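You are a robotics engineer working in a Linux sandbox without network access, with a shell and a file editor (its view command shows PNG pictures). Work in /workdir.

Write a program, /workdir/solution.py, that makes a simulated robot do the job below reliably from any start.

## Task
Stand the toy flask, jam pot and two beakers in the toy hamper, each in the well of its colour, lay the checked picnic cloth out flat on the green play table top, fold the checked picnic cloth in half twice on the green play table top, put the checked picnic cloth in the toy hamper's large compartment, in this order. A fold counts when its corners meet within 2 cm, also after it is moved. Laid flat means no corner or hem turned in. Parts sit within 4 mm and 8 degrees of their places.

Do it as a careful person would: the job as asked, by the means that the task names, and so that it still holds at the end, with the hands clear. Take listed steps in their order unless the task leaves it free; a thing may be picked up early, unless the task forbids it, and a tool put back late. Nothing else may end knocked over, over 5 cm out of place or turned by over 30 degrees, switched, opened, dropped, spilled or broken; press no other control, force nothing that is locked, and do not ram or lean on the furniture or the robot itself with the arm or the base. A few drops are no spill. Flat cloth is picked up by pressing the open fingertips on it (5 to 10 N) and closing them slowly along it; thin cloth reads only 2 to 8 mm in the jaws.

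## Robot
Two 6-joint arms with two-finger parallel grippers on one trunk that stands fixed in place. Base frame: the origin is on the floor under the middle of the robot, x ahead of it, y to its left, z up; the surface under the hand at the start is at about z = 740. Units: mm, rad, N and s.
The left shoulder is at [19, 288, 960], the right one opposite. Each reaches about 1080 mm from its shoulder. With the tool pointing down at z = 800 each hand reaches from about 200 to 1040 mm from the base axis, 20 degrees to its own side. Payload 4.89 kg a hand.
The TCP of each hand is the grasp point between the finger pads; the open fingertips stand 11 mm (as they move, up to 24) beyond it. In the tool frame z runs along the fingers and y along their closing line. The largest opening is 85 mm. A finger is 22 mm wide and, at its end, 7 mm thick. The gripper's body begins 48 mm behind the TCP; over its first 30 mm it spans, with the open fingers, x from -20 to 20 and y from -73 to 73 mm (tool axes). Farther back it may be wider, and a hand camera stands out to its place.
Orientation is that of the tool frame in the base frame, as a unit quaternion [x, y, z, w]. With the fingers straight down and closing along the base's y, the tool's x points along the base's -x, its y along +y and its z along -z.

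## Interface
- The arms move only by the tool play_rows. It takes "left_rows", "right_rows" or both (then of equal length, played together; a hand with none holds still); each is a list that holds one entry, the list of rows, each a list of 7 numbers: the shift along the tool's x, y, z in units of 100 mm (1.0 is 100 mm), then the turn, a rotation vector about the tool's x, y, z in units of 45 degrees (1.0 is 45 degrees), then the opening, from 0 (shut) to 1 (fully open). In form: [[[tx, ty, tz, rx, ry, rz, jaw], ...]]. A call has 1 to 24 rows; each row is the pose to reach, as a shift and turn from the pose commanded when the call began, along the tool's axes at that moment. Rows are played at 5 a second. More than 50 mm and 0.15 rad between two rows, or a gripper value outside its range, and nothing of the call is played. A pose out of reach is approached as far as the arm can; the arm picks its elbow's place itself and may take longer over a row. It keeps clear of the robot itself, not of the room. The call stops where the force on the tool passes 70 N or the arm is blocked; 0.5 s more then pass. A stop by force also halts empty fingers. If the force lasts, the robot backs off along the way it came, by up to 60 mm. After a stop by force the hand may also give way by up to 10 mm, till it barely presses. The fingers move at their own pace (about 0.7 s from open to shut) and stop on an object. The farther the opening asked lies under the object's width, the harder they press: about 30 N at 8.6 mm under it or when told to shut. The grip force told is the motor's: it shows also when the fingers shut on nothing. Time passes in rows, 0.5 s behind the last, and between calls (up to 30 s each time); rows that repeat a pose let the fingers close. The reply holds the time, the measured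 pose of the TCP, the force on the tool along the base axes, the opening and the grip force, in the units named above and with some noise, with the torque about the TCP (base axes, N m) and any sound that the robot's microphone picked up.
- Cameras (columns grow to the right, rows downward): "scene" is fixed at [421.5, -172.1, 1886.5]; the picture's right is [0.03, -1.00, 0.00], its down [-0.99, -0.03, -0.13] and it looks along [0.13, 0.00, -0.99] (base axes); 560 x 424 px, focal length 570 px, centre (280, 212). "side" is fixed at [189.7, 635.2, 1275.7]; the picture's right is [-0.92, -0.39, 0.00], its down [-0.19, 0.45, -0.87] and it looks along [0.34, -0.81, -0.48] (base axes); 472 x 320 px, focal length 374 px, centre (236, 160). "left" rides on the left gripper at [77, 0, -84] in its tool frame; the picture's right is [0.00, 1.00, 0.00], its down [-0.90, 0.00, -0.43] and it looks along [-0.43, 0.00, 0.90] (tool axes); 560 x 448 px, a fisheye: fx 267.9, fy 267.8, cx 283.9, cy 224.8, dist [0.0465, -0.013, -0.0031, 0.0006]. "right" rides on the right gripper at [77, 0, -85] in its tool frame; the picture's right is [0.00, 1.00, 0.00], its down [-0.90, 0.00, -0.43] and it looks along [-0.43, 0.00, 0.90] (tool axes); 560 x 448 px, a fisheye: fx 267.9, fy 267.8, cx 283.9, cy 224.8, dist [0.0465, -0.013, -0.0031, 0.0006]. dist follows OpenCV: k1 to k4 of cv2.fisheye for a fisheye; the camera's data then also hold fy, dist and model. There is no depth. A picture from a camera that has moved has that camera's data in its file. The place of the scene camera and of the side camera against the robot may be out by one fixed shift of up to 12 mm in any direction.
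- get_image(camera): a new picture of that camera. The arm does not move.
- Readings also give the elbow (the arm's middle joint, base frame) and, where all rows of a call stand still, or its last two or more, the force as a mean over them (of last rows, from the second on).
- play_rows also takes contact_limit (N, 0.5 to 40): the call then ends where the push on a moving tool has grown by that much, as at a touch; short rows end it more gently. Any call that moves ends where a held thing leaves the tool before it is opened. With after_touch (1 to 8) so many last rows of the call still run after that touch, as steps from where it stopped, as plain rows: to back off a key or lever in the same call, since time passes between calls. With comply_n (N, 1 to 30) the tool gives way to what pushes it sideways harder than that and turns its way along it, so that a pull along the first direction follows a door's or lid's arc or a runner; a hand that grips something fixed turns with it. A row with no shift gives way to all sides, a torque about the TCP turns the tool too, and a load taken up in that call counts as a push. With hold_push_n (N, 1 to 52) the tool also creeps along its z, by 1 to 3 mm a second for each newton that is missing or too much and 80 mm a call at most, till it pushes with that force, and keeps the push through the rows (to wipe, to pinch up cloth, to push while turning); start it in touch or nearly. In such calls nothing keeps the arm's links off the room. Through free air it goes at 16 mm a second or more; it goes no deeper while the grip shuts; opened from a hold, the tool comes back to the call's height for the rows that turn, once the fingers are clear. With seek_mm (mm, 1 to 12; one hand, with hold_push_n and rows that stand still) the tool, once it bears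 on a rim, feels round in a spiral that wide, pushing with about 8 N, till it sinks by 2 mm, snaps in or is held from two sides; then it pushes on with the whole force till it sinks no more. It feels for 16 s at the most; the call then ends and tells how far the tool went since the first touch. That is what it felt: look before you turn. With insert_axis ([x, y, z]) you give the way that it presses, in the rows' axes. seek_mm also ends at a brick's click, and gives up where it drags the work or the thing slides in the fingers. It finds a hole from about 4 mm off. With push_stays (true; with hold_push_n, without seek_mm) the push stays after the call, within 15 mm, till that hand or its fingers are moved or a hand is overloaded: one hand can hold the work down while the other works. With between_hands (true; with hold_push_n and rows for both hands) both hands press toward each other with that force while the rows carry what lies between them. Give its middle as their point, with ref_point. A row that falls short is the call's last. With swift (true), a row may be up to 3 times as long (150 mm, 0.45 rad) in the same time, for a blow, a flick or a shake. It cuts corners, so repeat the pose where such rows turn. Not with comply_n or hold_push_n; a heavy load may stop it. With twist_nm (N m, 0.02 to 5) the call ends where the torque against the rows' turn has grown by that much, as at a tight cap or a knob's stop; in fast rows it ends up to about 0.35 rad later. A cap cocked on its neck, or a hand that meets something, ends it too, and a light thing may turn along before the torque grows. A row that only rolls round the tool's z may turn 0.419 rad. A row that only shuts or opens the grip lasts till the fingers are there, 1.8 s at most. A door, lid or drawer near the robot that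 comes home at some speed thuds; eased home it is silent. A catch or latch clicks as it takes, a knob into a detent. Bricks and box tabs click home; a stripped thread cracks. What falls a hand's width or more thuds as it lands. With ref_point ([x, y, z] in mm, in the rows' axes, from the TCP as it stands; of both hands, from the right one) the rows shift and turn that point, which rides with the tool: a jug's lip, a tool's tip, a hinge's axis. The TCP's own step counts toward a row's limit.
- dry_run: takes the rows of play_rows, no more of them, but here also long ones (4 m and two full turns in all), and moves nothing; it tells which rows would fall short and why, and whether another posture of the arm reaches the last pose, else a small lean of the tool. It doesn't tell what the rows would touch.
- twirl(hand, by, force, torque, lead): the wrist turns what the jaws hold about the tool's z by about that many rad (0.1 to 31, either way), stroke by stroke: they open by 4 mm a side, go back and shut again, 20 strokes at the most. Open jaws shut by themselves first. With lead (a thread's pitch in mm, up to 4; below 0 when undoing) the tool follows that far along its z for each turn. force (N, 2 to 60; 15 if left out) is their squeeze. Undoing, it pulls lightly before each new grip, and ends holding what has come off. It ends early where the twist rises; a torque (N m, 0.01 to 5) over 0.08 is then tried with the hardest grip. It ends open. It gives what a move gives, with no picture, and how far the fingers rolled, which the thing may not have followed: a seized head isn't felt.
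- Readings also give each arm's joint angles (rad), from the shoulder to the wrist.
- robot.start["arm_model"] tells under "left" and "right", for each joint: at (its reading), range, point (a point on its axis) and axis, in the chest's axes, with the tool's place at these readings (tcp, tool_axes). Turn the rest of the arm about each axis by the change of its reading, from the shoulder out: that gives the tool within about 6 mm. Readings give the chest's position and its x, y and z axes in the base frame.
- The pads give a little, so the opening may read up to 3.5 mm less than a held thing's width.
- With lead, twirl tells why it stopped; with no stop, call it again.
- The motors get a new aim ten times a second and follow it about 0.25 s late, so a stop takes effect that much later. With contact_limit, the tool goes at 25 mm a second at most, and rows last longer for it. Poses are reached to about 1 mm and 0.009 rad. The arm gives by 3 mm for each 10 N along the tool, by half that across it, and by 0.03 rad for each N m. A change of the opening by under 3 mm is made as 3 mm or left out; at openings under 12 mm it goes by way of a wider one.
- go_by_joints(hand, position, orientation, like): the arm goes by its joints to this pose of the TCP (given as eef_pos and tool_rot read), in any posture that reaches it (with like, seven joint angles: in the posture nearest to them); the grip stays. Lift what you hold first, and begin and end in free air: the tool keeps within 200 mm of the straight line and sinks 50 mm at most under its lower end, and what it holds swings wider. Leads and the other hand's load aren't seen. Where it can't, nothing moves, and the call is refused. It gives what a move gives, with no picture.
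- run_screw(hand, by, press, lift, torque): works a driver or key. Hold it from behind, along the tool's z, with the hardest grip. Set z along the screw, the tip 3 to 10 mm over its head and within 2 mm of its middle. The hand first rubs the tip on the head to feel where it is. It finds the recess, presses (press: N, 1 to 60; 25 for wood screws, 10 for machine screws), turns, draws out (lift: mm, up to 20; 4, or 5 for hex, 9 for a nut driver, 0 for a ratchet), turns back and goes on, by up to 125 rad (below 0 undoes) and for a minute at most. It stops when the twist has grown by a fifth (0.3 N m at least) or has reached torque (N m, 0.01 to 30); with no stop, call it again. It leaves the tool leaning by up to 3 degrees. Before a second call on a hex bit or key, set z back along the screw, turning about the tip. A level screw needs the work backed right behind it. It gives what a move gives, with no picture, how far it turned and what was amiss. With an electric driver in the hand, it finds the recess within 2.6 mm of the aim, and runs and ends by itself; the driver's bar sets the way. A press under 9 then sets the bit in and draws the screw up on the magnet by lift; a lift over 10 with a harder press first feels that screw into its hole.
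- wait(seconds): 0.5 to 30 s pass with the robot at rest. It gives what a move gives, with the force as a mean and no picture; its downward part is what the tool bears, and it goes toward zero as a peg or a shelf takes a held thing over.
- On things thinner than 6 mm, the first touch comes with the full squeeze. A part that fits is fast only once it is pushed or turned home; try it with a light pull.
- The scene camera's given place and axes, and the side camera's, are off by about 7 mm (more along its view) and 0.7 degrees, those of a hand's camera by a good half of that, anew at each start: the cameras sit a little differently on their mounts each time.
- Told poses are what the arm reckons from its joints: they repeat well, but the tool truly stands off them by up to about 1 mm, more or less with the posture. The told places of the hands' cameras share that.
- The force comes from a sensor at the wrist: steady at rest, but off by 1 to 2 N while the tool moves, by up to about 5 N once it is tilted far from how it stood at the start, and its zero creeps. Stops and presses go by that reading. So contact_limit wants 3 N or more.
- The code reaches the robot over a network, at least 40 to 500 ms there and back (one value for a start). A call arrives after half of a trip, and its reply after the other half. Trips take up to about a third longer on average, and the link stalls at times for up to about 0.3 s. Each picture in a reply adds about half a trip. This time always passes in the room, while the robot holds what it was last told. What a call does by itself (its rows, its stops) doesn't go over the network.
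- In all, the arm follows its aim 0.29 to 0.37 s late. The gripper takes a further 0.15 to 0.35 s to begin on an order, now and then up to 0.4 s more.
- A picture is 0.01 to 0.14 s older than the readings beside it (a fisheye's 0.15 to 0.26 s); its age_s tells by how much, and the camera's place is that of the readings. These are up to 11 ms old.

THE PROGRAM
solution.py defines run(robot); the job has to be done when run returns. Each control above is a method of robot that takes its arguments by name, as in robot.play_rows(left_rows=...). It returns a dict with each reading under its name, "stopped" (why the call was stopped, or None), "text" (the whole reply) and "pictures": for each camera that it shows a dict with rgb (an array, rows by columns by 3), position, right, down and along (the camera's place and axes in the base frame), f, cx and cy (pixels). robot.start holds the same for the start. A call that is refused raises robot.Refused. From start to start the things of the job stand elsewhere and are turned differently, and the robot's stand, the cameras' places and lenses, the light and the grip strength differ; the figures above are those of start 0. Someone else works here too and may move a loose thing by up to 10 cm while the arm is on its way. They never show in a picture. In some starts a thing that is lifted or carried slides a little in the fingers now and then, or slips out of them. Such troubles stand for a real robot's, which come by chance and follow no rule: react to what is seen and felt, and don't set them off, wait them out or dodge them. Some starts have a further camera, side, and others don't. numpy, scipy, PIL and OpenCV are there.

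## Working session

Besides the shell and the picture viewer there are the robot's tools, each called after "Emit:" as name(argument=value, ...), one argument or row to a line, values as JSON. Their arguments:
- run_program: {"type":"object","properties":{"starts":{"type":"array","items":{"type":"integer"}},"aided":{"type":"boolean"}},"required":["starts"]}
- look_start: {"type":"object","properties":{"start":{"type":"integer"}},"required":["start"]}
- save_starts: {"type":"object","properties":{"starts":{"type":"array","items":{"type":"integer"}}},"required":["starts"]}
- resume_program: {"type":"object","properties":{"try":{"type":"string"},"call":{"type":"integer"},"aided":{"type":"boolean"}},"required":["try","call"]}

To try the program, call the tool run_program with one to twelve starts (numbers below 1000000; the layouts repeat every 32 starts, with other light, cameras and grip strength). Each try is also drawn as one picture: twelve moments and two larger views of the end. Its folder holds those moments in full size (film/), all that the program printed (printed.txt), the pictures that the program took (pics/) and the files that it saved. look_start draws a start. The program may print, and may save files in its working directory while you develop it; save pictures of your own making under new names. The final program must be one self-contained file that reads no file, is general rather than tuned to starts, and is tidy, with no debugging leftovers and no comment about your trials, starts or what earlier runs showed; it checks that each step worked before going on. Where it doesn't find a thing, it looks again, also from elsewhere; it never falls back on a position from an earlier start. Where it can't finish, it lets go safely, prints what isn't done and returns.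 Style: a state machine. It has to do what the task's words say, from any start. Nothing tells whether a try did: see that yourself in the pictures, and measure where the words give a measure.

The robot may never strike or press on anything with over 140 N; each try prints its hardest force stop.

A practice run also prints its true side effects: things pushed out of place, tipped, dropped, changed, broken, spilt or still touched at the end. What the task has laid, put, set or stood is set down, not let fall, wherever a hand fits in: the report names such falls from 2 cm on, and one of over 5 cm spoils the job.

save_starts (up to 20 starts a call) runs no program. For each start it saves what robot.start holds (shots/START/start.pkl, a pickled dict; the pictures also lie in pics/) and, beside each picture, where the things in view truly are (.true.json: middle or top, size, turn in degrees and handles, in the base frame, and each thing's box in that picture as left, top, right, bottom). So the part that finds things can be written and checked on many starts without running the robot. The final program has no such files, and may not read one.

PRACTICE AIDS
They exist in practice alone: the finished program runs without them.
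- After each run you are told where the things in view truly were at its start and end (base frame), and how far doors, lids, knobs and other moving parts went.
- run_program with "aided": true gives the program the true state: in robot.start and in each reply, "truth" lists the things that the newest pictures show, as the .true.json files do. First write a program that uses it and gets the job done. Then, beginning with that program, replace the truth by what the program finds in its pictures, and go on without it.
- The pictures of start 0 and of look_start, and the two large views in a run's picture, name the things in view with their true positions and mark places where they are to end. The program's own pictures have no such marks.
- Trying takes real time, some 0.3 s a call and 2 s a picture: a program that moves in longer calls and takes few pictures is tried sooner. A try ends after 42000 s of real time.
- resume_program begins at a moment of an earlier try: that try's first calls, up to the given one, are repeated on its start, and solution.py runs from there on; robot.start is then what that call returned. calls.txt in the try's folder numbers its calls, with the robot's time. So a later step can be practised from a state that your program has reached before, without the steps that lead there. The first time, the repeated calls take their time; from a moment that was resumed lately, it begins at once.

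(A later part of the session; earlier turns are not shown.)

```bash
cd /workdir/dev; cat p5_plan.py
```

```text
# ---------------------------------------------------------------------------------------- planning

Site = namedtuple("Site", "point outward cost")
Grip = namedtuple("Grip", "pose outward cost")


class Plan(namedtuple("Plan", "grips carry lay swing goal cost")):
    """How the cloth is gripped, and the stations that carry it and lay it down, turned by the swing."""

    @property
    def poses(self):
        return {hand: grip.pose for hand, grip in self.grips.items()}


class Room:
    """What the arms have to keep clear of, and poses and ways that do so."""

    SPARE = 4.0
    LEANS = np.arange(-0.8, 0.81, 0.1)

    def __init__(self, table, hamper):
        self.table, self.hamper = table, hamper
        self.loose, self.stood = {}, []

    @property
    def compartment(self):
        return Frame(self.hamper.world(COMPARTMENT), self.hamper.yaw)

    def in_well(self, toy):
        return Sighting(toy, at(self.hamper.world(toy.well), HAMPER_FLOOR_Z + toy.height / 2), UP)

    def slack(self, hand, pose):
        """How far the arm is, in this pose, from its limits and from anything in the room."""
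        posture = Posture(hand, pose)
        balls, index = posture.balls, np.arange(len(Posture.RADII))
        (x, y), z = np.moveaxis(self.table.local(balls), -1, 0), balls[..., 2]
        gaps = [TABLE_HALF[0] + GAP_TO_BACK_WALL - x,
                TABLE_HALF[1] + y + np.where(z - Posture.RADII > SILL_Z, GAP_TO_SIDE_WALL, GAP_TO_SILL),
                np.where(index < Posture.FINGERTIPS, np.inf, np.hypot(*np.maximum([z - TABLE_Z, -TABLE_HALF[0] - x], 0))),
                np.where(index < Posture.HAND_AND_WRIST, norm(np.maximum(np.abs(balls[..., :2]) - CHEST_HALF, 0)), np.inf)]
        local = self.hamper.local(balls)
        blocks = [(norm(np.maximum(np.abs(local - middle) - half, 0)), HAMPER_RIM_Z) for middle, half in HAMPER_WALLS]
        for thing in [*self.loose.values(), *map(self.in_well, self.stood)]:
            toy = thing.toy
            radius, rise = (toy.radius, toy.height / 2) if thing.upright else (toy.height / 2, toy.radius)
            blocks.append((np.maximum(norm((balls - thing.middle)[..., :2]) - radius, 0), thing.middle[2] + rise))
        gaps += [np.hypot(beside, np.maximum(z - top, 0)) for beside, top in blocks]
        return np.minimum(posture.slack, np.min(np.min(gaps, axis=0) - Posture.RADII, axis=-1))

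    def reaching(self, hand, pose):
        """The pose, leaned no more than it takes to reach it and clear the walls."""
        if self.slack(hand, pose) >= 2 * self.SPARE:
            return pose
        leaned = pose.but(lean=pose.lean + self.extra_leans(hand, pose.tip))
        return leaned[np.argmax(np.minimum(self.slack(hand, leaned), 2 * self.SPARE))]

    def extra_leans(self, hand, point):
        away = bearing(point - ARM_BASE[hand])
        ways = heading(np.array([away, *self.table.yaw - np.pi * np.array([0.25, 0.5, 0.0, 1.0]), away + np.pi]))
        return (np.arange(0.0, 1.21, 0.1)[:, None, None] * ways).reshape(-1, 2)

    def viewpoint(self, target, distance, yaw=0.1, aslant=0.1):
        """A pose from which the right hand's camera sees the target."""
        poses = Pose(target, yaw, self.extra_leans(RIGHT, target))
        poses = poses.shifted(-poses.rot @ (distance * unit([-aslant, 0.0, 1.0]) + CAMERA_MOUNT))
        return poses[np.argmax(np.minimum(self.slack(RIGHT, poses), 2 * self.SPARE))]

    def is_clear(self, poses, stations):
        """Whether the way through the stations is free; arms that start in a tight spot may not go deeper."""
        path = path_through(poses, [{}, *stations], 25.0)
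        gap = gap_between(*(Posture(hand, path[hand]).balls for hand in HANDS)) - self.SPARE
        slacks = [gap, *(self.slack(hand, path[hand]) for hand in HANDS)]
        return all(slack.min() >= min(0.0, slack[0] - 2) for slack in slacks)

    def way(self, poses, goals, height):
        """Stations that take the hands up, across at the height and down to their goals without meeting."""
        park = {hand: {hand: PARKED[hand].but(opening=poses[hand].opening)} for hand in HANDS}
        single = {hand: {hand: goals[hand]} if hand in goals else {} for hand in HANDS}
        for legs in ([goals], [single[RIGHT], single[LEFT]], [single[LEFT], single[RIGHT]],
                     [park[LEFT], single[RIGHT], single[LEFT]], [park[RIGHT], single[LEFT], single[RIGHT]],
                     [{**park[LEFT], **park[RIGHT]}, goals]):
            now, stations = dict(poses), []
            for leg in filter(None, legs):
                for part in (0.0, 0.5, 1.0):
                    between = {hand: Pose(*Pose.split(now[hand].numbers * (1 - part) + goal.numbers * part))
                               for hand, goal in leg.items()}
                    stations.append({hand: self.reaching(hand, pose.shifted(UP * max(height - pose.tip[2], 0)))
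                                     for hand, pose in between.items()})
                stations.append(leg)
                now.update(leg)
            if self.is_clear(poses, stations):
                return stations
        return None

    def level_poses(self, hand, point, yaw, opening):
        """Poses whose level jaws touch down at the point, and a cost for each: endless where it isn't free."""
        leans = self.LEANS[:, None] * heading(yaw)
        ahead, rise = 8 * unit(leans) * ramp(norm(leans), 0.0, 0.2)[:, None], FINGER_HALF_WIDTH * np.sin(norm(leans))
        poses = Pose(point + at(ahead, rise), yaw, leans, opening)
        return poses, np.where(self.slack(hand, poses) >= self.SPARE, norm(leans) + norm(leans) ** 2, np.inf)

    def side_by_side(self, choices):
        """The cheapest poses, out of each hand's choices, that keep clear of each other, and their cost."""
        costs = sum(np.ix_(*(cost for _, cost in choices.values())))
        if len(choices) == 2 and np.isfinite(costs.min()):
            one, other = (Posture(hand, poses).balls for hand, (poses, _) in choices.items())
            costs = np.where(gap_between(one[:, None], other) >= 4 * self.SPARE, costs, np.inf)
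        best = np.unravel_index(costs.argmin(), costs.shape)
        return {hand: poses[index] for (hand, (poses, _)), index in zip(choices.items(), best)}, costs.min()

    def grips(self, sites, opening):
        """The ways for the hands to pinch, each at one of its sites, cheapest first."""
        choices = {hand: [] for hand in sites}
        for hand in sites:
            for site, flip in product(sites[hand], (-0.5, 0.5)):
                away = bearing(site.point - ARM_BASE[hand])
                yaw = away + wrap(site.outward + flip * np.pi - away)
                poses, costs = self.level_poses(hand, site.point, yaw, opening)
                if np.isfinite(costs.min()) and self.table.beyond(TABLE_HALF, site.point) < -18:
                    choices[hand].append((site, (poses, costs + site.cost + 0.02 * abs(yaw - away))))
        ways = []
        for chosen in product(*choices.values()):
            poses, cost = self.side_by_side({hand: choice for hand, (_, choice) in zip(sites, chosen)})
            if np.isfinite(cost):
                ways.append({hand: Grip(poses[hand], site.outward, cost / len(sites))
                             for hand, (site, _) in zip(sites, chosen)})
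        return sorted(ways, key=lambda way: sum(grip.cost for grip in way.values()))

    def slides(self, spots, start, goal):
        """Ways, each with its cost, in which open fingertips on these spots of the cloth slide it from frame to frame.

        The fingers spread a little on the way, which keeps the cloth taut, and they turn it away from the table's edge.
        """
        swing, pair = goal.yaw - start.yaw, len(spots) == 2
        for hands, yaws in product(permutations(HANDS) if pair else [[RIGHT]],
                                   product(np.arange(-2, 2.1, 1 if pair else 0.25) * np.pi, repeat=len(spots))):
            stations, cost = [], 0.0
            for part in np.linspace(0, 1, 2 + int(3 * abs(swing))):
                detour = 35 * min(abs(swing), 1.0) * np.sin(np.pi * part) * heading(self.table.yaw)
                frame = Frame(start.origin + (goal.origin - start.origin) * part + detour, start.yaw + swing * part)
                points = at(frame.world(np.array(spots) * (1 + 0.02 * abs(swing) * part)), TABLE_Z + 2)
                poses, leaning = self.side_by_side({hand: self.level_poses(hand, point, frame.yaw + yaw, 60.0)
                                                    for hand, point, yaw in zip(hands, points, yaws)})
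                stations.append({hand: poses[hand].but(tip=at(point, poses[hand].tip[2])) for hand, point in zip(hands, points)})
                cost += leaning + sum(0.01 * abs(pose.yaw) for pose in poses.values())
                if np.isinf(cost):
                    break
            else:
                if self.is_clear({**PARKED, **stations[0]}, stations):
                    yield cost, stations

    def stations(self, route):
        """How far the hands have to lean beyond the route's steps, endlessly if that won't do, and its stations."""
        steps, best = [step for part in route for step in part], dict.fromkeys(HANDS, (np.inf, []))
        for hand, flip in product(HANDS, (0.0, -np.pi, np.pi)):
            cost, poses = 0.05 * abs(flip), []
            for ideal in (step.pose(hand, self.table, flip) for step in steps):
                if cost >= best[hand][0]:
                    break
                pose = ideal
                if self.slack(hand, ideal) < 0:
                    pose = self.reaching(hand, ideal)
                    pose = pose.shifted(ideal.lower_pad - pose.lower_pad)
                    cost += 3 * norm(pose.lean - ideal.lean) / len(steps) if self.slack(hand, pose) >= -2 else np.inf
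                poses.append(pose)
            best[hand] = min(best[hand], (cost, poses), key=lambda entry: entry[0])
        stations = (dict(zip(HANDS, pair)) for pair in zip(*(poses for _, poses in best.values())))
        return sum(cost for cost, _ in best.values()), Route(*(list(islice(stations, len(part))) for part in route))

    def places(self, hold, tips):
        """Frames, each with a cost, in which the cloth fits on the table and the tips reach, now and next time."""
        origins = Map(self.table, TABLE_HALF, 12.0).points[..., :2].reshape(-1, 1, 2)
        border, places = np.vstack([spaced(np.array(hold.footprint), 30.0), hold.footprint]), []
        for yaw in self.table.yaw + np.radians(hold.headings if hold.dip else np.arange(-180, 180, 15)):
            points = origins + rotated(border, yaw)
            crowding = np.maximum(self.table.beyond(TABLE_HALF - 30, points), -self.hamper.beyond(HAMPER_HALF + 45, points))
            cost = (np.maximum(crowding.max(axis=1), 0) / 24) ** 3 + 0.25 * abs(wrap(yaw - hold.lead))
            cost += norm(points.mean(axis=1) - HANDY_PLACE) / 500
            cost += 2 * ramp(norm(origins + rotated(hold.next_grips, yaw) - ARM_BASE[LEFT][:2]).min(axis=1), 930, 1030)
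            for (hand, tip), back in product(tips.items(), (0,) if hold.dip else (0, hold.slope[0][0])):
                spots = origins[:, 0] + rotated(tip - (back, 0), yaw)
                distance, (x, y) = norm(spots - ARM_BASE[hand][:2]), self.table.local(spots).T
                cost += 0.3 * ramp(distance, 950, 1090) if back else ramp(distance, 900, 1050)
                cost[(distance > (1090 if back else 1040)) | (x > TABLE_HALF[0] - 45) | (y < 70 - TABLE_HALF[1])] = np.inf
            for _ in range(3):
                best = cost.argmin()
                places.append((cost[best], Frame(origins[best, 0], yaw)))
                cost[norm(origins[:, 0] - origins[best]) < 20] = np.inf
        return [place for place in places if place[0] < 6]

    def track(self, goal, hold, tips):
        """The frames and heights that held cloth is drawn through to the goal.

        With a dip, the free hem first hangs below the table's near edge, which combs it backward.
        """
        if not hold.dip:
            return [(Frame(goal.world((-back, 0)), goal.yaw), height) for back, height in hold.slope]
        landing = [(back, height) for back, height in hold.slope if height < hold.dip]
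        track = self.track(goal, Hold(landing, 0), tips)
        while self.table.local(track[0][0].world(tips))[:, 0].max() > -TABLE_HALF[0] - 40:
            (origin, yaw), _ = track[0]
            bend = np.clip(self.table.yaw - yaw, -0.12, 0.12)
            track.insert(0, (Frame(origin - 20 * heading(yaw + bend / 2), yaw + bend), hold.dip))
        return [(track[0][0], hold.slope[0][1]), *track[:-len(landing):3], *track[-len(landing):]]

    def carrying(self, grips, start, goal, hold):
        """The plan that takes the pinched cloth from the start frame to the goal frame, or None."""
        spots = {hand: start.local(grip.pose.tip) for hand, grip in grips.items()}
        wide = {hand: hold.widened(spot) for hand, spot in spots.items()}
        track, floor = self.track(goal, hold, list(wide.values())), floor_under(goal.origin, self.hamper)
        first, top = track[0]
        first_swing = wrap(first.yaw - start.yaw)
        swing = first_swing + goal.yaw - first.yaw
        choices = {}
        for hand, grip in grips.items():
            yaw = grip.pose.yaw + swing
            poses = Pose(at(goal.world(wide[hand]), floor + track[-1][1] + FINGER_HALF_WIDTH * np.sin(np.abs(self.LEANS))),
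                         yaw, self.LEANS[:, None] * heading(yaw), 0.0)
            cost = 0.5 * norm(poses.lean) + 0.6 * norm(poses.lean - rotated(grip.pose.lean, swing))
            opened = poses.but(opening=44.0).shifted(at(hold.stroke * heading(grip.outward + swing), 0))
            choices[hand] = poses, np.where(np.minimum(self.slack(hand, poses), self.slack(hand, opened)) >= 1, cost, np.inf)
        ends, cost = self.side_by_side(choices)
        if np.isinf(cost):
            return None

        def station(frame, tips, height, part=1.0):
            turned = frame.yaw - first.yaw + first_swing
            return {hand: self.reaching(hand, Pose(
                at(frame.world(tips[hand]), floor + height), grip.pose.yaw + turned,
                rotated(grip.pose.lean * (1 - part) + rotated(ends[hand].lean, -swing) * part, turned), 0.0))
                for hand, grip in grips.items()}

        carry = [station(Frame(start.origin + (first.origin - start.origin) * part, first.yaw - first_swing * (1 - part)),
                         spots, top, part) for part in np.linspace(0, 1, 5)]
        lay = [station(frame, wide, height) for frame, height in track[:-1]] + [ends]
        if not self.is_clear({**PARKED, **{hand: grip.pose for hand, grip in grips.items()}}, carry + lay):
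            return None
        return Plan(grips, carry, lay, swing, goal, cost)

    def plan(self, ways, start, places, hold):
        """The cheapest plan out of the ways to grip and the places to lay the cloth, or None."""
        tries = []
        for grips, (cost, goal) in product(ways, places):
            swing = wrap(goal.yaw - start.yaw)
            line = bearing(grips[RIGHT].pose.tip - grips[LEFT].pose.tip) + swing if len(grips) == 2 else -1.0
            rolls = [bearing(goal.origin - ARM_BASE[hand][:2]) - grip.pose.yaw - swing for hand, grip in grips.items()]
            if -2.6 < line < 0.6 and np.max(np.abs(rolls)) < np.pi:
                tries.append((cost + sum(grip.cost for grip in grips.values()) + 0.1 * abs(swing), grips, goal))
        best, failures = None, Counter()
        for cost, grips, goal in sorted(tries, key=lambda entry: entry[0]):
            if best and cost > best.cost - 0.15 or sum(failures.values()) > 160:
                break
            if failures[id(grips)] < 12 and failures[id(goal)] < 4:
                plan = self.carrying(grips, start, goal, hold)
                if plan and (not best or cost + plan.cost < best.cost):
                    best = plan._replace(cost=cost + plan.cost)
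                failures.update((id(grips), id(goal)))
        return best

    def plan_on_table(self, ways, start, hold):
        """The cheapest plan that lays the cloth on the table: over its edge, else down a long or a short slope."""
        plans, plain = [], hold._replace(dip=0.0)
        kinds = [(plain, 1.5), (plain._replace(slope=np.array(hold.slope) * (0.82, 1.0)), 2.0)]
        for kind, cost in [(hold, 0.0), *kinds] if hold.dip else [(kind, cost - 1.5) for kind, cost in kinds]:
            if ways and not any(plan.cost < cost + 1.0 for plan in plans):
                tips = {hand: hold.widened(start.local(grip.pose.tip)) for hand, grip in ways[0].items()}
                plan = self.plan(ways, start, self.places(kind, tips), kind)
                plans += [plan._replace(cost=plan.cost + cost)] if plan else []
        return min(plans, key=lambda plan: plan.cost, default=None)


class Hold(namedtuple("Hold", "slope stroke footprint next_grips lead widen dip headings",
                      defaults=((), [(0, 0)], 0.0, 0.0, 0.0, (0, 15)))):
    """How held cloth comes down, in a frame at the held corner, hem or fold with x the way that it is drawn.

    The slope lists the tips' distances back from the end and their heights. The hands move apart by widen
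    before it, and outward by the stroke as they open. The lead is the heading that suits best.
    """

    def widened(self, tip):
        return tip + (0, np.sign(tip[1]) * self.widen / 2)


HANDY_PLACE = np.array([620.0, -100.0])
LANDING = [(30, 38), (-10, 30), (0, 6)]
CORNER_HOLD = Hold([(410, 380), *LANDING], 27, [(20, 0), (-260, 100), (-390, 0), (-260, -100)], [(-45, 0)], 2.0)
HALF_CLOTH = CLOTH_SIDE / 2 * np.array([(0, -1), (0, 1), (-1, 1), (-1, -1)])
FOLD_HOLD = Hold([(200, 150), (200, 124), (140, 98), (60, 48), (0, 5)], 0, HALF_CLOTH, side_middles(HALF_CLOTH)[::2], dip=65.0)


def hem_hold(span, widen, surer_side, combed):
    """Both hands on one edge. Unless they are a side's length apart, some cloth lies beyond the less sure corner."""
    skew = np.arccos(min(CLOTH_SIDE / span, 1.0))
    beyond = 0.8 * (CLOTH_SIDE * (np.cos(skew) + np.sin(skew)) - span)
    left, right = (span / 2 + (beyond if way * surer_side < 0 else 0.0) for way in (1, -1))
    front, back = 30, 30 - CLOTH_SIDE * np.cos(skew)
    footprint = np.array([(front, -span / 2), (front, span / 2), (back, left), (back, -right)])
    return Hold([(310, 290), (300, 245), (160, 125), *LANDING], 27, footprint, side_middles(footprint),
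                widen=widen, dip=120.0 if combed else 0.0)


def corner_sites(cloth, corner, hamper, lead):
    """Where to pinch with both fingertips on the cloth next to a corner: across either edge, or along the middle."""
    middle, sites = unit(corner.sides.sum(axis=0)), []
    for inward in (*(unit(middle - side * (side @ middle)) for side in corner.sides), middle):
        if inward is middle:
            spots, cost = corner.point + (CORNER_INSET + np.arange(8, 24, 3)[:, None]) * middle, 0.5 * ramp(corner.angle, 0.9, 1.4)
        else:
            along = unit(middle - inward * (inward @ middle))
            spots, cost = corner.point + CORNER_INSET * inward + np.arange(12, 40, 3)[:, None] * along, 0.0
        for index, spot in enumerate(spots):
            if cloth.depth(spot + 26 * inward) > 7 and cloth.depth(spot - 22 * inward) > 2:
                cost += 0.12 * index + 0.4 * (1 + inward @ heading(lead))
                sites.append(Site(at(spot, floor_under(spot, hamper) + 5), bearing(-inward), cost))
                break
    return sites


class Step(namedtuple("Step", "tips height roll lean opening", defaults=(0.0, SIDE_LEAN, 0.0))):
    """Both hands as they lean in to hold a cloth's side edges by their faces; the roll turns the held end over.

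    The tips are given in the table's frame, the left one first.
    """

    def pose(self, hand, table, flip):
        """A flip of half a turn changes only the side that the hand's camera is on."""
        tips = table.world(self.tips)
        across = unit(tips[0] - tips[1])
        return Pose(at(tips[HANDS.index(hand)], TABLE_Z + self.height), bearing(-left_of(across)) + flip + SIDE[hand] * self.roll,
                    -SIDE[hand] * self.lean * across, self.opening)

    def opened(self, opening, out=0.0, up=0.0):
        """The step with the jaws opened away from the lower fingertips, and these moved out and up."""
        inward, rise = rotated((opening / 2, -13 * (opening / FULL_OPENING) ** 2), self.lean)
        return self._replace(tips=self.tips + (out - inward) * OUTWARD, height=self.height + up + rise, opening=opening)

    def leaving(self, rise):
        """Steps that draw the lower fingertips out from under the cloth, with the upper ones well clear of it."""
        return [self.opened(13.0, 3), self.opened(34.0, 3), self.opened(34.0, 19, rise), self.opened(34.0, 32, rise + 35)]


Route = namedtuple("Route", "enter shut lift land leave")
OUTWARD = np.array([(0.0, 1.0), (0.0, -1.0)])


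class Strip(namedtuple("Strip", "near far off_edge")):
    """Folded cloth at the table's near edge: its near and its far corners in the table's frame, the left ones first.

    The hands take it that far off the edge.
    """

    @classmethod
    def of(cls, corners, off_edge):
        return cls(*(end[np.argsort(-end[:, 1])] for end in corners[np.argsort(corners[:, 0])].reshape(2, 2, 2)), off_edge)

    @property
    def overhang(self):
        return -TABLE_HALF[0] - self.near[:, 0]

    def tips(self, inset):
        part = (-TABLE_HALF[0] - self.off_edge - self.near[:, :1]) / (self.far - self.near)[:, :1]
        return self.near + part * (self.far - self.near) - inset * OUTWARD

    def scoop(self, inset):
        """Steps that bring the lower fingertips under the side edges, and steps that raise them as the jaws shut."""
        held = Step(self.tips(inset), 1.0)
        return ([held.opened(50.0, out, up) for out, up in ((inset + 11, 13), (inset + 11, -18), (0, -18))],
                [held.opened(opening, 0, -0.35 * opening) for opening in (44.0, 38.0, 32.0, 26.0, 20.0, 14.0, 14.0, 0.0)])

    def folding(self, drawn):
        """The route that lays the near end on the far one, once the cloth is drawn that far toward the robot."""
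        tips, along = self.tips(11), unit(self.far - self.near)
        start, end = tips - (drawn, 0), self.far - 11 * OUTWARD - along * (tips - self.near)[:, :1] - (drawn, 0)
        rising = [(-0.06, 50, 0.4, 0.85)] if drawn else [(0.03, 18, 0.25, 0.8), (0.16, 56, 0.8, 0.9)]
        lift, land = ([Step(start + part * (end - start) - 3 * np.sin(roll) * OUTWARD, height, roll, lean)
                       for part, height, roll, lean in half] for half in (
            [*rising, (0.33, 105, 1.3, 1.1), (0.5, norm(end - start).mean() / 2 - 14, np.pi / 2, 1.1)],
            [(0.67, 105, 1.85, 1.1), (0.85, 52, 2.35, 0.95), (0.96, 24, 2.9, 0.8), (1.0, 11, np.pi, 0.8)]))
        return Route(*self.scoop(11), lift, land, land[-1].leaving(2))

    def packing(self, place):
        """The route that hangs the cloth by its near end and lays it, far end first, in the middle of that frame."""
        tips = self.tips(18)
        length = np.mean(self.far[:, 0] - tips[:, 0])
        end = (CLOTH_SIDE / 4 - 3 - length, 0) + norm(tips[0] - tips[1]) / 2 * OUTWARD
        above, short, end = (place.world(end + (back, 0)) for back in (length + 8, 35, 0))
        lift = [Step(tips + (10, 0), 30, 0.3, 0.85), Step(tips + (70, 0), 120, 0.8, 1.0),
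                Step(tips + (110, 0), length + 50, 0.9, 1.0), Step(above, length + 50, 0.9, 1.0)]
        land = [Step(above, length + 15, 0.9, 1.0), Step(short, 58, 0.7), Step(end, 15, 0.0, 0.55)]
        return Route(*self.scoop(18), lift, land, land[-1].leaving(16))
```

```bash
cd /workdir/dev; sed -n 1,420p p6_job.py
```

```text
# ---------------------------------------------------------------------------------------- the job

class State(Enum):
    SURVEY = "find the table and the hamper"
    STAND_TOYS = "stand the toys in their wells"
    SEE_CLOTH = "see how the cloth lies"
    LAY_FLAT = "lay the cloth out flat"
    SMOOTH = "draw the cloth's sides taut"
    FOLD_ONCE = "fold the cloth in half"
    SLIDE = "slide the folded cloth to the table's edge"
    FOLD_TWICE = "fold the cloth in half again"
    PACK = "put the cloth in the hamper"
    CHECK = "make sure that the hamper is packed"
    DONE = "done"


class HeldToy(namedtuple("HeldToy", "toy foot axis")):
    """A toy in the right hand: its foot and its axis in the tool's axes, from the tip."""

    @classmethod
    def of(cls, sighting, pose):
        return cls(sighting.toy, (sighting.level(0) - pose.tip) @ pose.rot, sighting.axis @ pose.rot)

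    def seen_from(self, pose):
        axis = pose.rot @ self.axis
        return Sighting(self.toy, pose.tip + pose.rot @ self.foot + axis * self.toy.height / 2, axis)

    def standing(self, foot, yaw, tilt=0.0):
        """The hand's pose, or poses, that hold the toy with its foot there, upright or tilted."""
        lean = np.arctan2(-self.axis[0], -self.axis[2])
        pose = Pose(foot, yaw, (lean - np.sign(lean) * tilt) * heading(yaw), 2 * self.toy.radius - 5)
        return pose.shifted(-pose.rot @ self.foot)

    def lying(self, spot, top_bearing):
        """The hand's pose, or poses, that lay the toy on its side at the spot."""
        return self.standing(spot + self.toy.radius * UP, wrap(top_bearing + np.pi * (self.axis[0] > 0)), np.pi / 2)


class Job:
    """The state machine: each state's method looks, acts once and returns the next state."""

    MOST_VISITS = {State.SURVEY: 5, State.STAND_TOYS: 24, State.SEE_CLOTH: 150, State.LAY_FLAT: 30, State.SMOOTH: 40,
                   State.SLIDE: 30}
    MOST_TROUBLES_IN_A_ROW = 5
    TOY_CARRY_Z = TABLE_Z + 63

    def __init__(self, robot):
        self.arms = Arms(robot)
        self.first_views = [View(picture, np.zeros(6)) for name, picture in robot.start["pictures"].items() if name != "side"]
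        self.room = self.cloth = self.cloth_place = None
        self.toy_taken_at = None
        self.lead = np.pi
        self.tried, self.shares, self.pulled = [], [], []
        self.folds_begun, self.cloth_steps_done = 0, 0
        self.off_edge, self.overrun, self.lengths = GRIP_OFF_EDGE, -1.0, None
        self.visits = Counter()

    def work(self):
        state, troubles = State.SURVEY, Counter()
        while state is not State.DONE:
            self.visits[state] += 1
            if self.visits[state] > self.MOST_VISITS.get(state, 10) or troubles[state] >= self.MOST_TROUBLES_IN_A_ROW:
                break
            if state is not State.SEE_CLOTH: print("==", state.name)  #DBG
            try:
                troubles[state], state = 0, getattr(self, state.name.lower())()
            except Trouble as trouble:
                print(f"While trying to {state.value}: {trouble}")
                self.let_go()
                if state not in (State.SURVEY, State.STAND_TOYS):
                    troubles[state] += 1
                    state = State.SEE_CLOTH
        self.let_go()

    def steps_left(self):
        toys_stand = self.room and len(self.room.stood) == len(TOYS)
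        cloth_steps = [State.LAY_FLAT, State.FOLD_ONCE, State.FOLD_TWICE, State.PACK]
        return [State.STAND_TOYS] * (not toys_stand) + cloth_steps[self.cloth_steps_done:]

    # ------------------------------------------------------------------------------------ moving about

    def travel(self, goals, height=TRAVEL_Z):
        stations = self.room.way(self.arms.poses(), goals, height)
        if stations is None:
            raise Trouble("there is no free way for the hands")
        self.arms.move(*stations)

    def look_at(self, point, *viewpoint):
        self.travel({LEFT: PARKED[LEFT], RIGHT: self.room.viewpoint(point, *viewpoint)})
        return self.arms.look()

    def lift(self, hands, height, opening):
        """Opens the hands, so that neither finger sinks, and draws them back along their fingers."""
        poses = {hand: pose.but(opening=opening).shifted(max(opening - pose.opening, 0) / 2 * abs(pose.rot[2, 1]) * UP)
                 for hand, pose in self.arms.poses(hands).items()}
        with suppress(Trouble):
            self.arms.move(poses, {}, {hand: pose.shifted(-height * pose.rot[:, 2]) for hand, pose in poses.items()}, step=20)

    def let_go(self):
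        """Puts down whatever the hands hold and takes them out of the way."""
        for step in (self.put_toy_back, self.put_cloth_down, self.open_hands, lambda: self.travel(PARKED)):
            try:
                if self.room:
                    step()
            except Trouble as trouble:
                print(f"While letting go: {trouble}")

    def open_hands(self):
        shut = [hand for hand in HANDS if self.arms.asked[hand] < 40]
        if shut:
            self.lift(shut, 20, 44.0)

    # ------------------------------------------------------------------------------------ the room

    def survey(self):
        """Finds the table and the hamper, and from the wells how the right camera sits on its mount."""
        views, self.first_views = self.first_views or [self.arms.look(name) for name in ("scene", *HANDS)], None
        table = find_table(views)
        hampers = [(view, find_hamper(view, table)) for view in views] if table else []
        hampers = [(norm(view.position - at(found.origin, TABLE_Z)), found) for view, found in hampers if found]
        if not hampers:
            self.arms.move({hand: pose.shifted((-25, 25, 25)) for hand, pose in self.arms.poses().items()})
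            raise Trouble("the table and the hamper are not in sight")
        self.room = room = Room(table, min(hampers, key=lambda entry: entry[0])[1])
        sights = []
        for spot, distance, yaw in (((WELL_ROW_X, 0), 215, -0.4), ((WELL_ROW_X, 0), 215, 1.9), ((0, -60), 340, 1.57)):
            view = self.look_at(at(room.hamper.world(spot), WELL_RIM_Z), distance + 15 * (self.visits[State.SURVEY] - 1), yaw)
            room.hamper = find_hamper(view, table) or room.hamper
            sights.append((view, room.hamper))
        self.arms.mount_error, room.hamper = calibrate(sights, room.hamper)
        overview = self.look_at(at(table.world((-40, -100)), TABLE_Z), 440)
        closer = find_table([overview, *(view for view, _ in sights)])
        room.table = closer if closer and norm(closer.origin - table.origin) < 50 else table
        KEEP.update(cal=self.arms.mount_error, hamper=tuple(room.hamper))  #DBG
        return State.STAND_TOYS

    def follow_hamper(self, view):
        """Takes over the hamper's place from its wells, else from its outline; tells whether it was moved far."""
        room = self.room
        wells = {toy: find_well(view, toy, room.hamper) for toy in TOYS if toy not in room.stood}
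        if all(found is None for found in wells.values()):
            wells = {toy: self.seat_of(toy, view) for toy in room.stood}
        shifts = [found[:2] - room.hamper.world(toy.well) for toy, found in wells.items() if found is not None]
        print("hamper", np.round(shifts, 1).tolist())  #DBG
        if shifts:
            shift = np.median(shifts, axis=0)
            room.hamper = Frame(room.hamper.origin + shift * ramp(norm(shift), 0.0, 2.0), room.hamper.yaw)
            return False
        seen = find_hamper(view, room.table)
        if seen is None:
            raise Trouble("the hamper is not in sight")
        print("hamper outline", seen.origin - room.hamper.origin, np.degrees(seen.yaw - room.hamper.yaw).round(1))  #DBG
        moved = norm(seen.origin - room.hamper.origin) + 100 * abs(seen.yaw - room.hamper.yaw) > 8
        if moved:
            room.hamper = seen
        return moved

    # ------------------------------------------------------------------------------------ the toys

    def stand_toys(self):
        waiting = [toy for toy in TOYS if toy not in self.room.stood]
        if not waiting:
            return State.SEE_CLOTH
        toy = min(waiting, key=lambda toy: self.visits[toy] // 4)
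        self.visits[toy] += 1
        if toy not in self.room.loose:
            self.search_toy(toy)
        elif self.room.loose[toy].upright:
            self.put_in_well(self.room.loose.pop(toy))
        else:
            self.stand_up(self.room.loose.pop(toy))
        return State.STAND_TOYS

    def search_toy(self, wanted):
        """Looks from one place after another till the toy is seen, noting the other toys on the way."""
        room = self.room
        room.loose = {}
        for spot, yaw, aslant in (((20, -180), 1.57, 0.42), ((0, 0), 0.1, 0.1), ((40, -180), 0.0, 0.42), ((190, -40), 0.0, 0.3),
                                  ((-40, -420), 0.0, 0.3), ((180, -420), 0.0, 0.3), ((0, 0), 1.57, 0.42)):
            view = self.look_at(at(room.hamper.world(spot), WELL_RIM_Z), 330, yaw, aslant)
            if aslant < 0.2:
                self.follow_hamper(view)
                room.stood += [toy for toy in TOYS if toy not in room.stood and self.is_in_well(toy, view)]
            found = [find_toy(view, toy, room.table, room.hamper) for toy in TOYS if toy not in (*room.stood, *room.loose)]
            room.loose.update({sighting.toy: sighting for sighting in found if sighting})
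            if wanted in (*room.stood, *room.loose):
                return
        raise Trouble(f"the {wanted.name} is not in sight")

    def seat_of(self, toy, view):
        """The toy's middle, if the view shows it standing in its well; else None."""
        expected = self.room.in_well(toy)
        seen = expected.fitted(view, LEVEL_AXES)
        print("in well", toy.name, norm(seen.middle - expected.middle).round(1), round(seen.likeness(view, view.colour(toy.colour)), 2))  #DBG
        if norm(seen.middle - expected.middle) < 5 and seen.likeness(view, view.colour(toy.colour)) > 0.6:
            return seen.middle
        return None

    def is_in_well(self, toy, view):
        return self.seat_of(toy, view) is not None

    def toy_grip(self, sighting, purposes):
        """The best pose to take the toy in, and a function that gives the pose to put it down in once it is held.

        Each purpose gives a choice of such poses for a held toy; the first that can be served is taken.
        """
        room, toy = self.room, sighting.toy
        away = bearing(sighting.middle - ARM_BASE[RIGHT])
        turns = np.arange(-2.4, 2.5, 0.2) if sighting.upright else wrap(bearing(sighting.axis) - away + np.array([0, np.pi]))
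        yaw, lean = (grid.ravel() for grid in np.meshgrid(away + turns, np.arange(-1.1, 1.11, 0.1)))
        grips = Pose(sighting.level(toy.grip_at), yaw, lean[:, None] * heading(yaw), 2 * toy.radius + 18)
        grips = grips.shifted((10 if sighting.upright else 6) * grips.rot[..., 2])
        slack = np.minimum(room.slack(RIGHT, grips), room.slack(RIGHT, grips.shifted(70 * UP)))
        ideal = np.zeros(2) if sighting.upright else -np.pi / 4 * sighting.axis[:2]
        costs = 2 * norm(grips.lean - ideal) + 0.1 * np.abs(yaw - np.pi / 2) - ramp(slack, 0, 15)
        for places, index in product(purposes, sorted(np.flatnonzero(slack > 0), key=costs.__getitem__)[:80]):
            ends = places(HeldToy.of(sighting, grips[index]))
            free = np.minimum(room.slack(RIGHT, ends.shifted(4 * UP)), room.slack(RIGHT, ends.shifted(60 * UP))) > 0
            if free.any():
                return grips[index], lambda held: places(held)[tuple(np.argwhere(free)[0])]
        raise Trouble(f"the {toy.name} can't be reached")

    def take_toy(self, sighting, *purposes):
        """Takes the toy, looking again from above it and once more before the jaws shut."""
        arms, toy = self.arms, sighting.toy
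        for _ in range(3):
            grip, place = self.toy_grip(sighting, purposes)
            self.travel({RIGHT: grip.shifted(UP * (toy.height - toy.grip_at + 35))})
            seen, sighting = sighting, find_toy(arms.look(), toy, self.room.table, self.room.hamper)
            if sighting is None or sighting.upright != seen.upright:
                raise Trouble(f"the {toy.name} is not where it was")
            if norm(sighting.level(0) - seen.level(0)) < 5:
                break
        grip = grip.shifted(sighting.middle - seen.middle)
        touched = arms.move({RIGHT: grip.but(tip=at(grip.tip, arms.pose(RIGHT).tip[2] - 10))}, {RIGHT: grip}, contact_limit=6)
        view = arms.look()
        seen = sighting.fitted(view, LEVEL_AXES)
        print("take", toy.name, "lean %.1f" % norm(grip.lean), seen.middle - sighting.middle, round(seen.likeness(view, view.colour(toy.colour)), 2))  #DBG
        if touched or norm(seen.middle - sighting.middle) > 4 or seen.likeness(view, view.colour(toy.colour)) < 0.5:
            raise Trouble(f"the {toy.name} is not between the jaws")
        self.toy_taken_at = grip.but(opening=2 * toy.radius - 5)
        arms.move({RIGHT: self.toy_taken_at}, hold=2)
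        if abs(arms.width(RIGHT) - 2 * toy.radius) > 3.8:
            raise Trouble(f"the jaws did not shut on the {toy.name}")
        return HeldToy.of(seen.fitted(arms.look(), LEVEL_AXES), arms.pose(RIGHT)), place

    def after_sliding(self, held, view):
        """The held toy as it now sits in the jaws."""
        pose = self.arms.pose(RIGHT)
        seen = held.seen_from(pose).fitted(view, np.eye(3), pose.rot[:, 1])
        if seen.likeness(view, view.colour(held.toy.colour)) < 0.4:
            raise Trouble(f"the {held.toy.name} has shifted in the jaws")
        now = HeldToy.of(seen, pose)
        print("slid", now.foot - held.foot, (now.axis - held.axis)[0] * 57 // 1)  #DBG
        return now if norm((now.foot - held.foot) / (2.0, 2.0, 3.0)) > 1 else held

    def put_in_well(self, sighting):
        arms, room, toy = self.arms, self.room, sighting.toy
        turns = np.array([1.57, 1.3, 1.85, -1.57])
        held, place = self.take_toy(sighting, lambda held: held.standing(room.in_well(toy).level(0), room.hamper.yaw + turns))
        above = (self.TOY_CARRY_Z - HAMPER_FLOOR_Z) * UP
        for reach in (1.3, 2.6, 2.0):
            for _ in range(3):
                beside = place(held).shifted(above + at(48 * heading(room.hamper.yaw), 0))
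                self.travel({RIGHT: room.reaching(RIGHT, beside)}, beside.tip[2])
                view = arms.look()
                if not self.follow_hamper(view):
                    break
            held = self.after_sliding(held, view)
            if self.feel_for_well(place(held), above, reach):
                break
        else:
            raise Trouble(f"the {toy.name} does not go into its well")
        self.release_toy()
        if self.is_in_well(toy, arms.look()):
            room.stood.append(toy)

    def feel_for_well(self, seated, above, reach):
        """Lowers the toy gently, on the spot and then that far round it, till it sinks past the well's rim."""
        arms, rim = self.arms, (WELL_RIM_Z + 5 - HAMPER_FLOOR_Z) * UP
        arms.move({RIGHT: seated.shifted(above)}, {RIGHT: seated.shifted(rim + 4 * UP)}, step=25)
        for offset in (np.zeros(2), *reach * heading(np.arange(5) * 0.8 * np.pi + reach)):
            aim = seated.shifted(at(offset, 0))
            arms.move({RIGHT: aim.shifted(rim)}, {}, {RIGHT: aim.shifted(-6 * UP)}, step=5, contact_limit=4)
            print("set", arms.pose(RIGHT).tip - seated.tip)  #DBG
            if arms.pose(RIGHT).tip[2] < seated.tip[2] + 7:
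                return True
            arms.move({RIGHT: aim.shifted(rim)})
        return False

    def stand_up(self, sighting):
        """Stands a fallen toy on a bare part of the table; where that is out of reach, first lays it more handily."""
        room = self.room
        view = self.look_at(sighting.middle, 260)
        sighting = find_toy(view, sighting.toy, room.table, room.hamper)
        if sighting is None or sighting.upright:
            return
        grid = Map(room.table, TABLE_HALF - 20, 5.0)
        bare = np.pad(view.sample([view.green], grid.points)[0] > 0.5, 1).astype(np.uint8)
        spots = grid.points[::5, ::5][cv2.distanceTransform(bare, cv2.DIST_L2, 3)[1:-1:5, 1:-1:5] * grid.pitch > 55]
        spots = spots[np.argsort(norm(spots - sighting.middle) + norm(spots[:, :2] - HANDY_PLACE))[:12], None]
        yaws = np.array([0.0, 0.6, -0.6, 1.2, -1.2, 1.8, -1.8, 2.4, -2.4])
        homeward = bearing(ARM_BASE[RIGHT] - sighting.middle) + yaws[:5]
        held, place = self.take_toy(sighting, lambda held: held.standing(spots, yaws), lambda held: held.lying(spots, homeward))
        self.travel({RIGHT: place(held).shifted(25 * UP)})
        self.toy_taken_at = place(self.after_sliding(held, self.arms.look()))
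        self.put_toy_back()

    def put_toy_back(self):
        place, self.toy_taken_at = self.toy_taken_at, None
        if place and self.arms.width(RIGHT) > place.opening + 1:
            if norm((self.arms.pose(RIGHT).tip - place.tip)[:2]) > 15:
                self.travel({RIGHT: place.shifted(20 * UP)}, TRAVEL_Z + 15)
            self.arms.move({RIGHT: place.shifted(6 * UP)}, {RIGHT: place.shifted(-8 * UP)}, step=5, contact_limit=4)
            self.release_toy()

    def release_toy(self):
        self.toy_taken_at = None
        pose = self.arms.pose(RIGHT).but(opening=self.arms.width(RIGHT) + 9)
        self.arms.move({RIGHT: pose}, {}, {RIGHT: pose.shifted(60 * UP)}, step=25)

    # ------------------------------------------------------------------------------------ handling the cloth

    def see_cloth(self):
        """Looks at the cloth and chooses the step that its shape calls for."""
        room = self.room
        self.cloth = cloth = self.find_cloth(360 if self.folds_begun else 440)
        if self.folds_begun == 2 and room.hamper.beyond(HAMPER_HALF, cloth.centre) < 0:
            return State.CHECK
        for folds in range(self.folds_begun, 0, -1):
            if self.is_folded(cloth, folds):
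                self.cloth_steps_done = 1 + folds
                room.table = find_near_edge(cloth.view, room.table)
                ready = self.strip().overhang.min() > OVERHANG - 5 and self.is_lined_up()
                return (State.FOLD_TWICE, State.PACK)[folds - 1] if ready else State.SLIDE
        self.folds_begun, self.cloth_steps_done = 0, int(self.is_flat(cloth))
        if self.cloth_steps_done:
            return State.FOLD_ONCE
        return State.SMOOTH if self.slack_sides(cloth) else State.LAY_FLAT

    def find_cloth(self, distance):
        """The cloth as it lies now, seen whole from above."""
        room = self.room
        for spot in room.table.world([(-40, -150), (0, 130), (100, -250), (-150, -250), (150, 200)]):
            for _ in range(3):
                view = self.look_at(at(spot if self.cloth_place is None else self.cloth_place, TABLE_Z), distance)
                cloth = Cloth(view, room.table, room.hamper)
                self.cloth_place = cloth.centre if cloth.seen else None
                print("SEE", TS(), *(("share %.2f" % cloth.share, cloth.whole, cloth.sides.round(), "unev %.1f" % cloth.unevenness) if cloth.seen else ()))  #DBG
                if not cloth.seen or cloth.whole:
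                    break
                distance += 40
            if cloth.seen:
                return cloth
        raise Trouble("the cloth is not in sight")

    def holding(self):
        return [hand for hand in HANDS if self.arms.asked[hand] == 0 and self.arms.width(hand) > 0.4]

    def reach_cloth(self, poses):
        """Takes the hands to the cloth and, if it lies spread or folded, makes sure that it is still there."""
        self.travel(poses)
        if self.cloth.unevenness < 14 and self.cloth.has_moved(self.arms.look()):
            raise Trouble("the cloth has been moved")

    def pinch(self, poses, push, upright=False):
        """Presses the open fingertips on the cloth and shuts them slowly, so that a ridge rises between them.

        For a ridge that stays upright, the jaws clamp it only once the fingertips are just off the table.
        """
        arms = self.arms
        for wider in (0, 8, 16):
            opening = wider + float(max(pose.opening for pose in poses.values()))
            if wider:
                arms.move(*({hand: pose.but(opening=opening).shifted(rise * UP) for hand, pose in poses.items()}
                            for rise in (10, 10, 0)))
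            openings = [opening] * 5 + list(np.linspace(opening, 12, int(opening) // 6)[1:]) + [0.0] * 2 * (not upright)
            now = arms.poses(poses)
            with suppress(Trouble):
                arms.move(*({hand: now[hand].but(opening=jaw) for hand in now} for jaw in openings), hold_push_n=push + wider / 4)
            W = [arms.width(hand) for hand in poses]  #DBG
            eased = {hand: pose.shifted((2 + ARM_GIVE * push) * UP) for hand, pose in arms.poses(poses).items()}
            with suppress(Trouble):
                arms.move(eased, {hand: pose.but(opening=0.0) for hand, pose in eased.items()}, step=3, hold=1)
            print("pinched", W, [(hand[0], arms.width(hand), round(arms.pose(hand).tip[2] - 740, 1), round(float(norm(poses[hand].lean)), 1)) for hand in poses])  #DBG
            poses = {hand: pose for hand, pose in poses.items() if hand not in self.holding()}
            if not poses:
                return
        raise Trouble("the pinch missed the cloth")

    def carry(self, stations, step, **options):
        self.arms.move(*stations, step=step, hold=1, **options)
        if len(self.holding()) < len(stations[0]):
            raise Trouble("the cloth has slipped out of the jaws")

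    def open_out(self, outward, stroke):
        """Opens the jaws while they press on the cloth, which spreads the ridge; the hands give way outward."""
        poses, openings = self.arms.poses(outward), np.array([13, 13, 13, 13, 13, 20, 27, 34, 41, 48, 48])
        stations = [{hand: pose.but(opening=jaw).shifted(at(stroke * jaw / openings[-1] * heading(outward[hand]), 0))
                     for hand, pose in poses.items()} for jaw in openings]
        self.arms.move(stations[0], hold=1)
        self.arms.move(*stations[1:], hold_push_n=5)
        print("opened", [(round(self.arms.pose(h).tip[2] - 740, 1), self.arms.readings[h + "_contact_force"][2]) for h in outward])  #DBG
        self.lift(outward, 40, openings[-1])

    def lay(self, plan):
        self.lead = plan.goal.yaw
        self.arms.move(*plan.lay[:-1], step=30)
        self.arms.move(plan.lay[-1], step=8)
        SNAP(self, "laid")  #DBG
        outward = {hand: grip.outward + plan.swing for hand, grip in plan.grips.items()}
        self.tried = [np.array([plan.lay[-1][hand].tip[:2] + 60 * heading(way) for hand, way in outward.items()])]
        self.cloth_place = plan.goal.world((-CLOTH_SIDE / 2, 0))
        self.pulled = []
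        self.open_out(outward, CORNER_HOLD.stroke)

    def lay_by_one_hand(self, hand):
        pose = self.arms.pose(hand)
```

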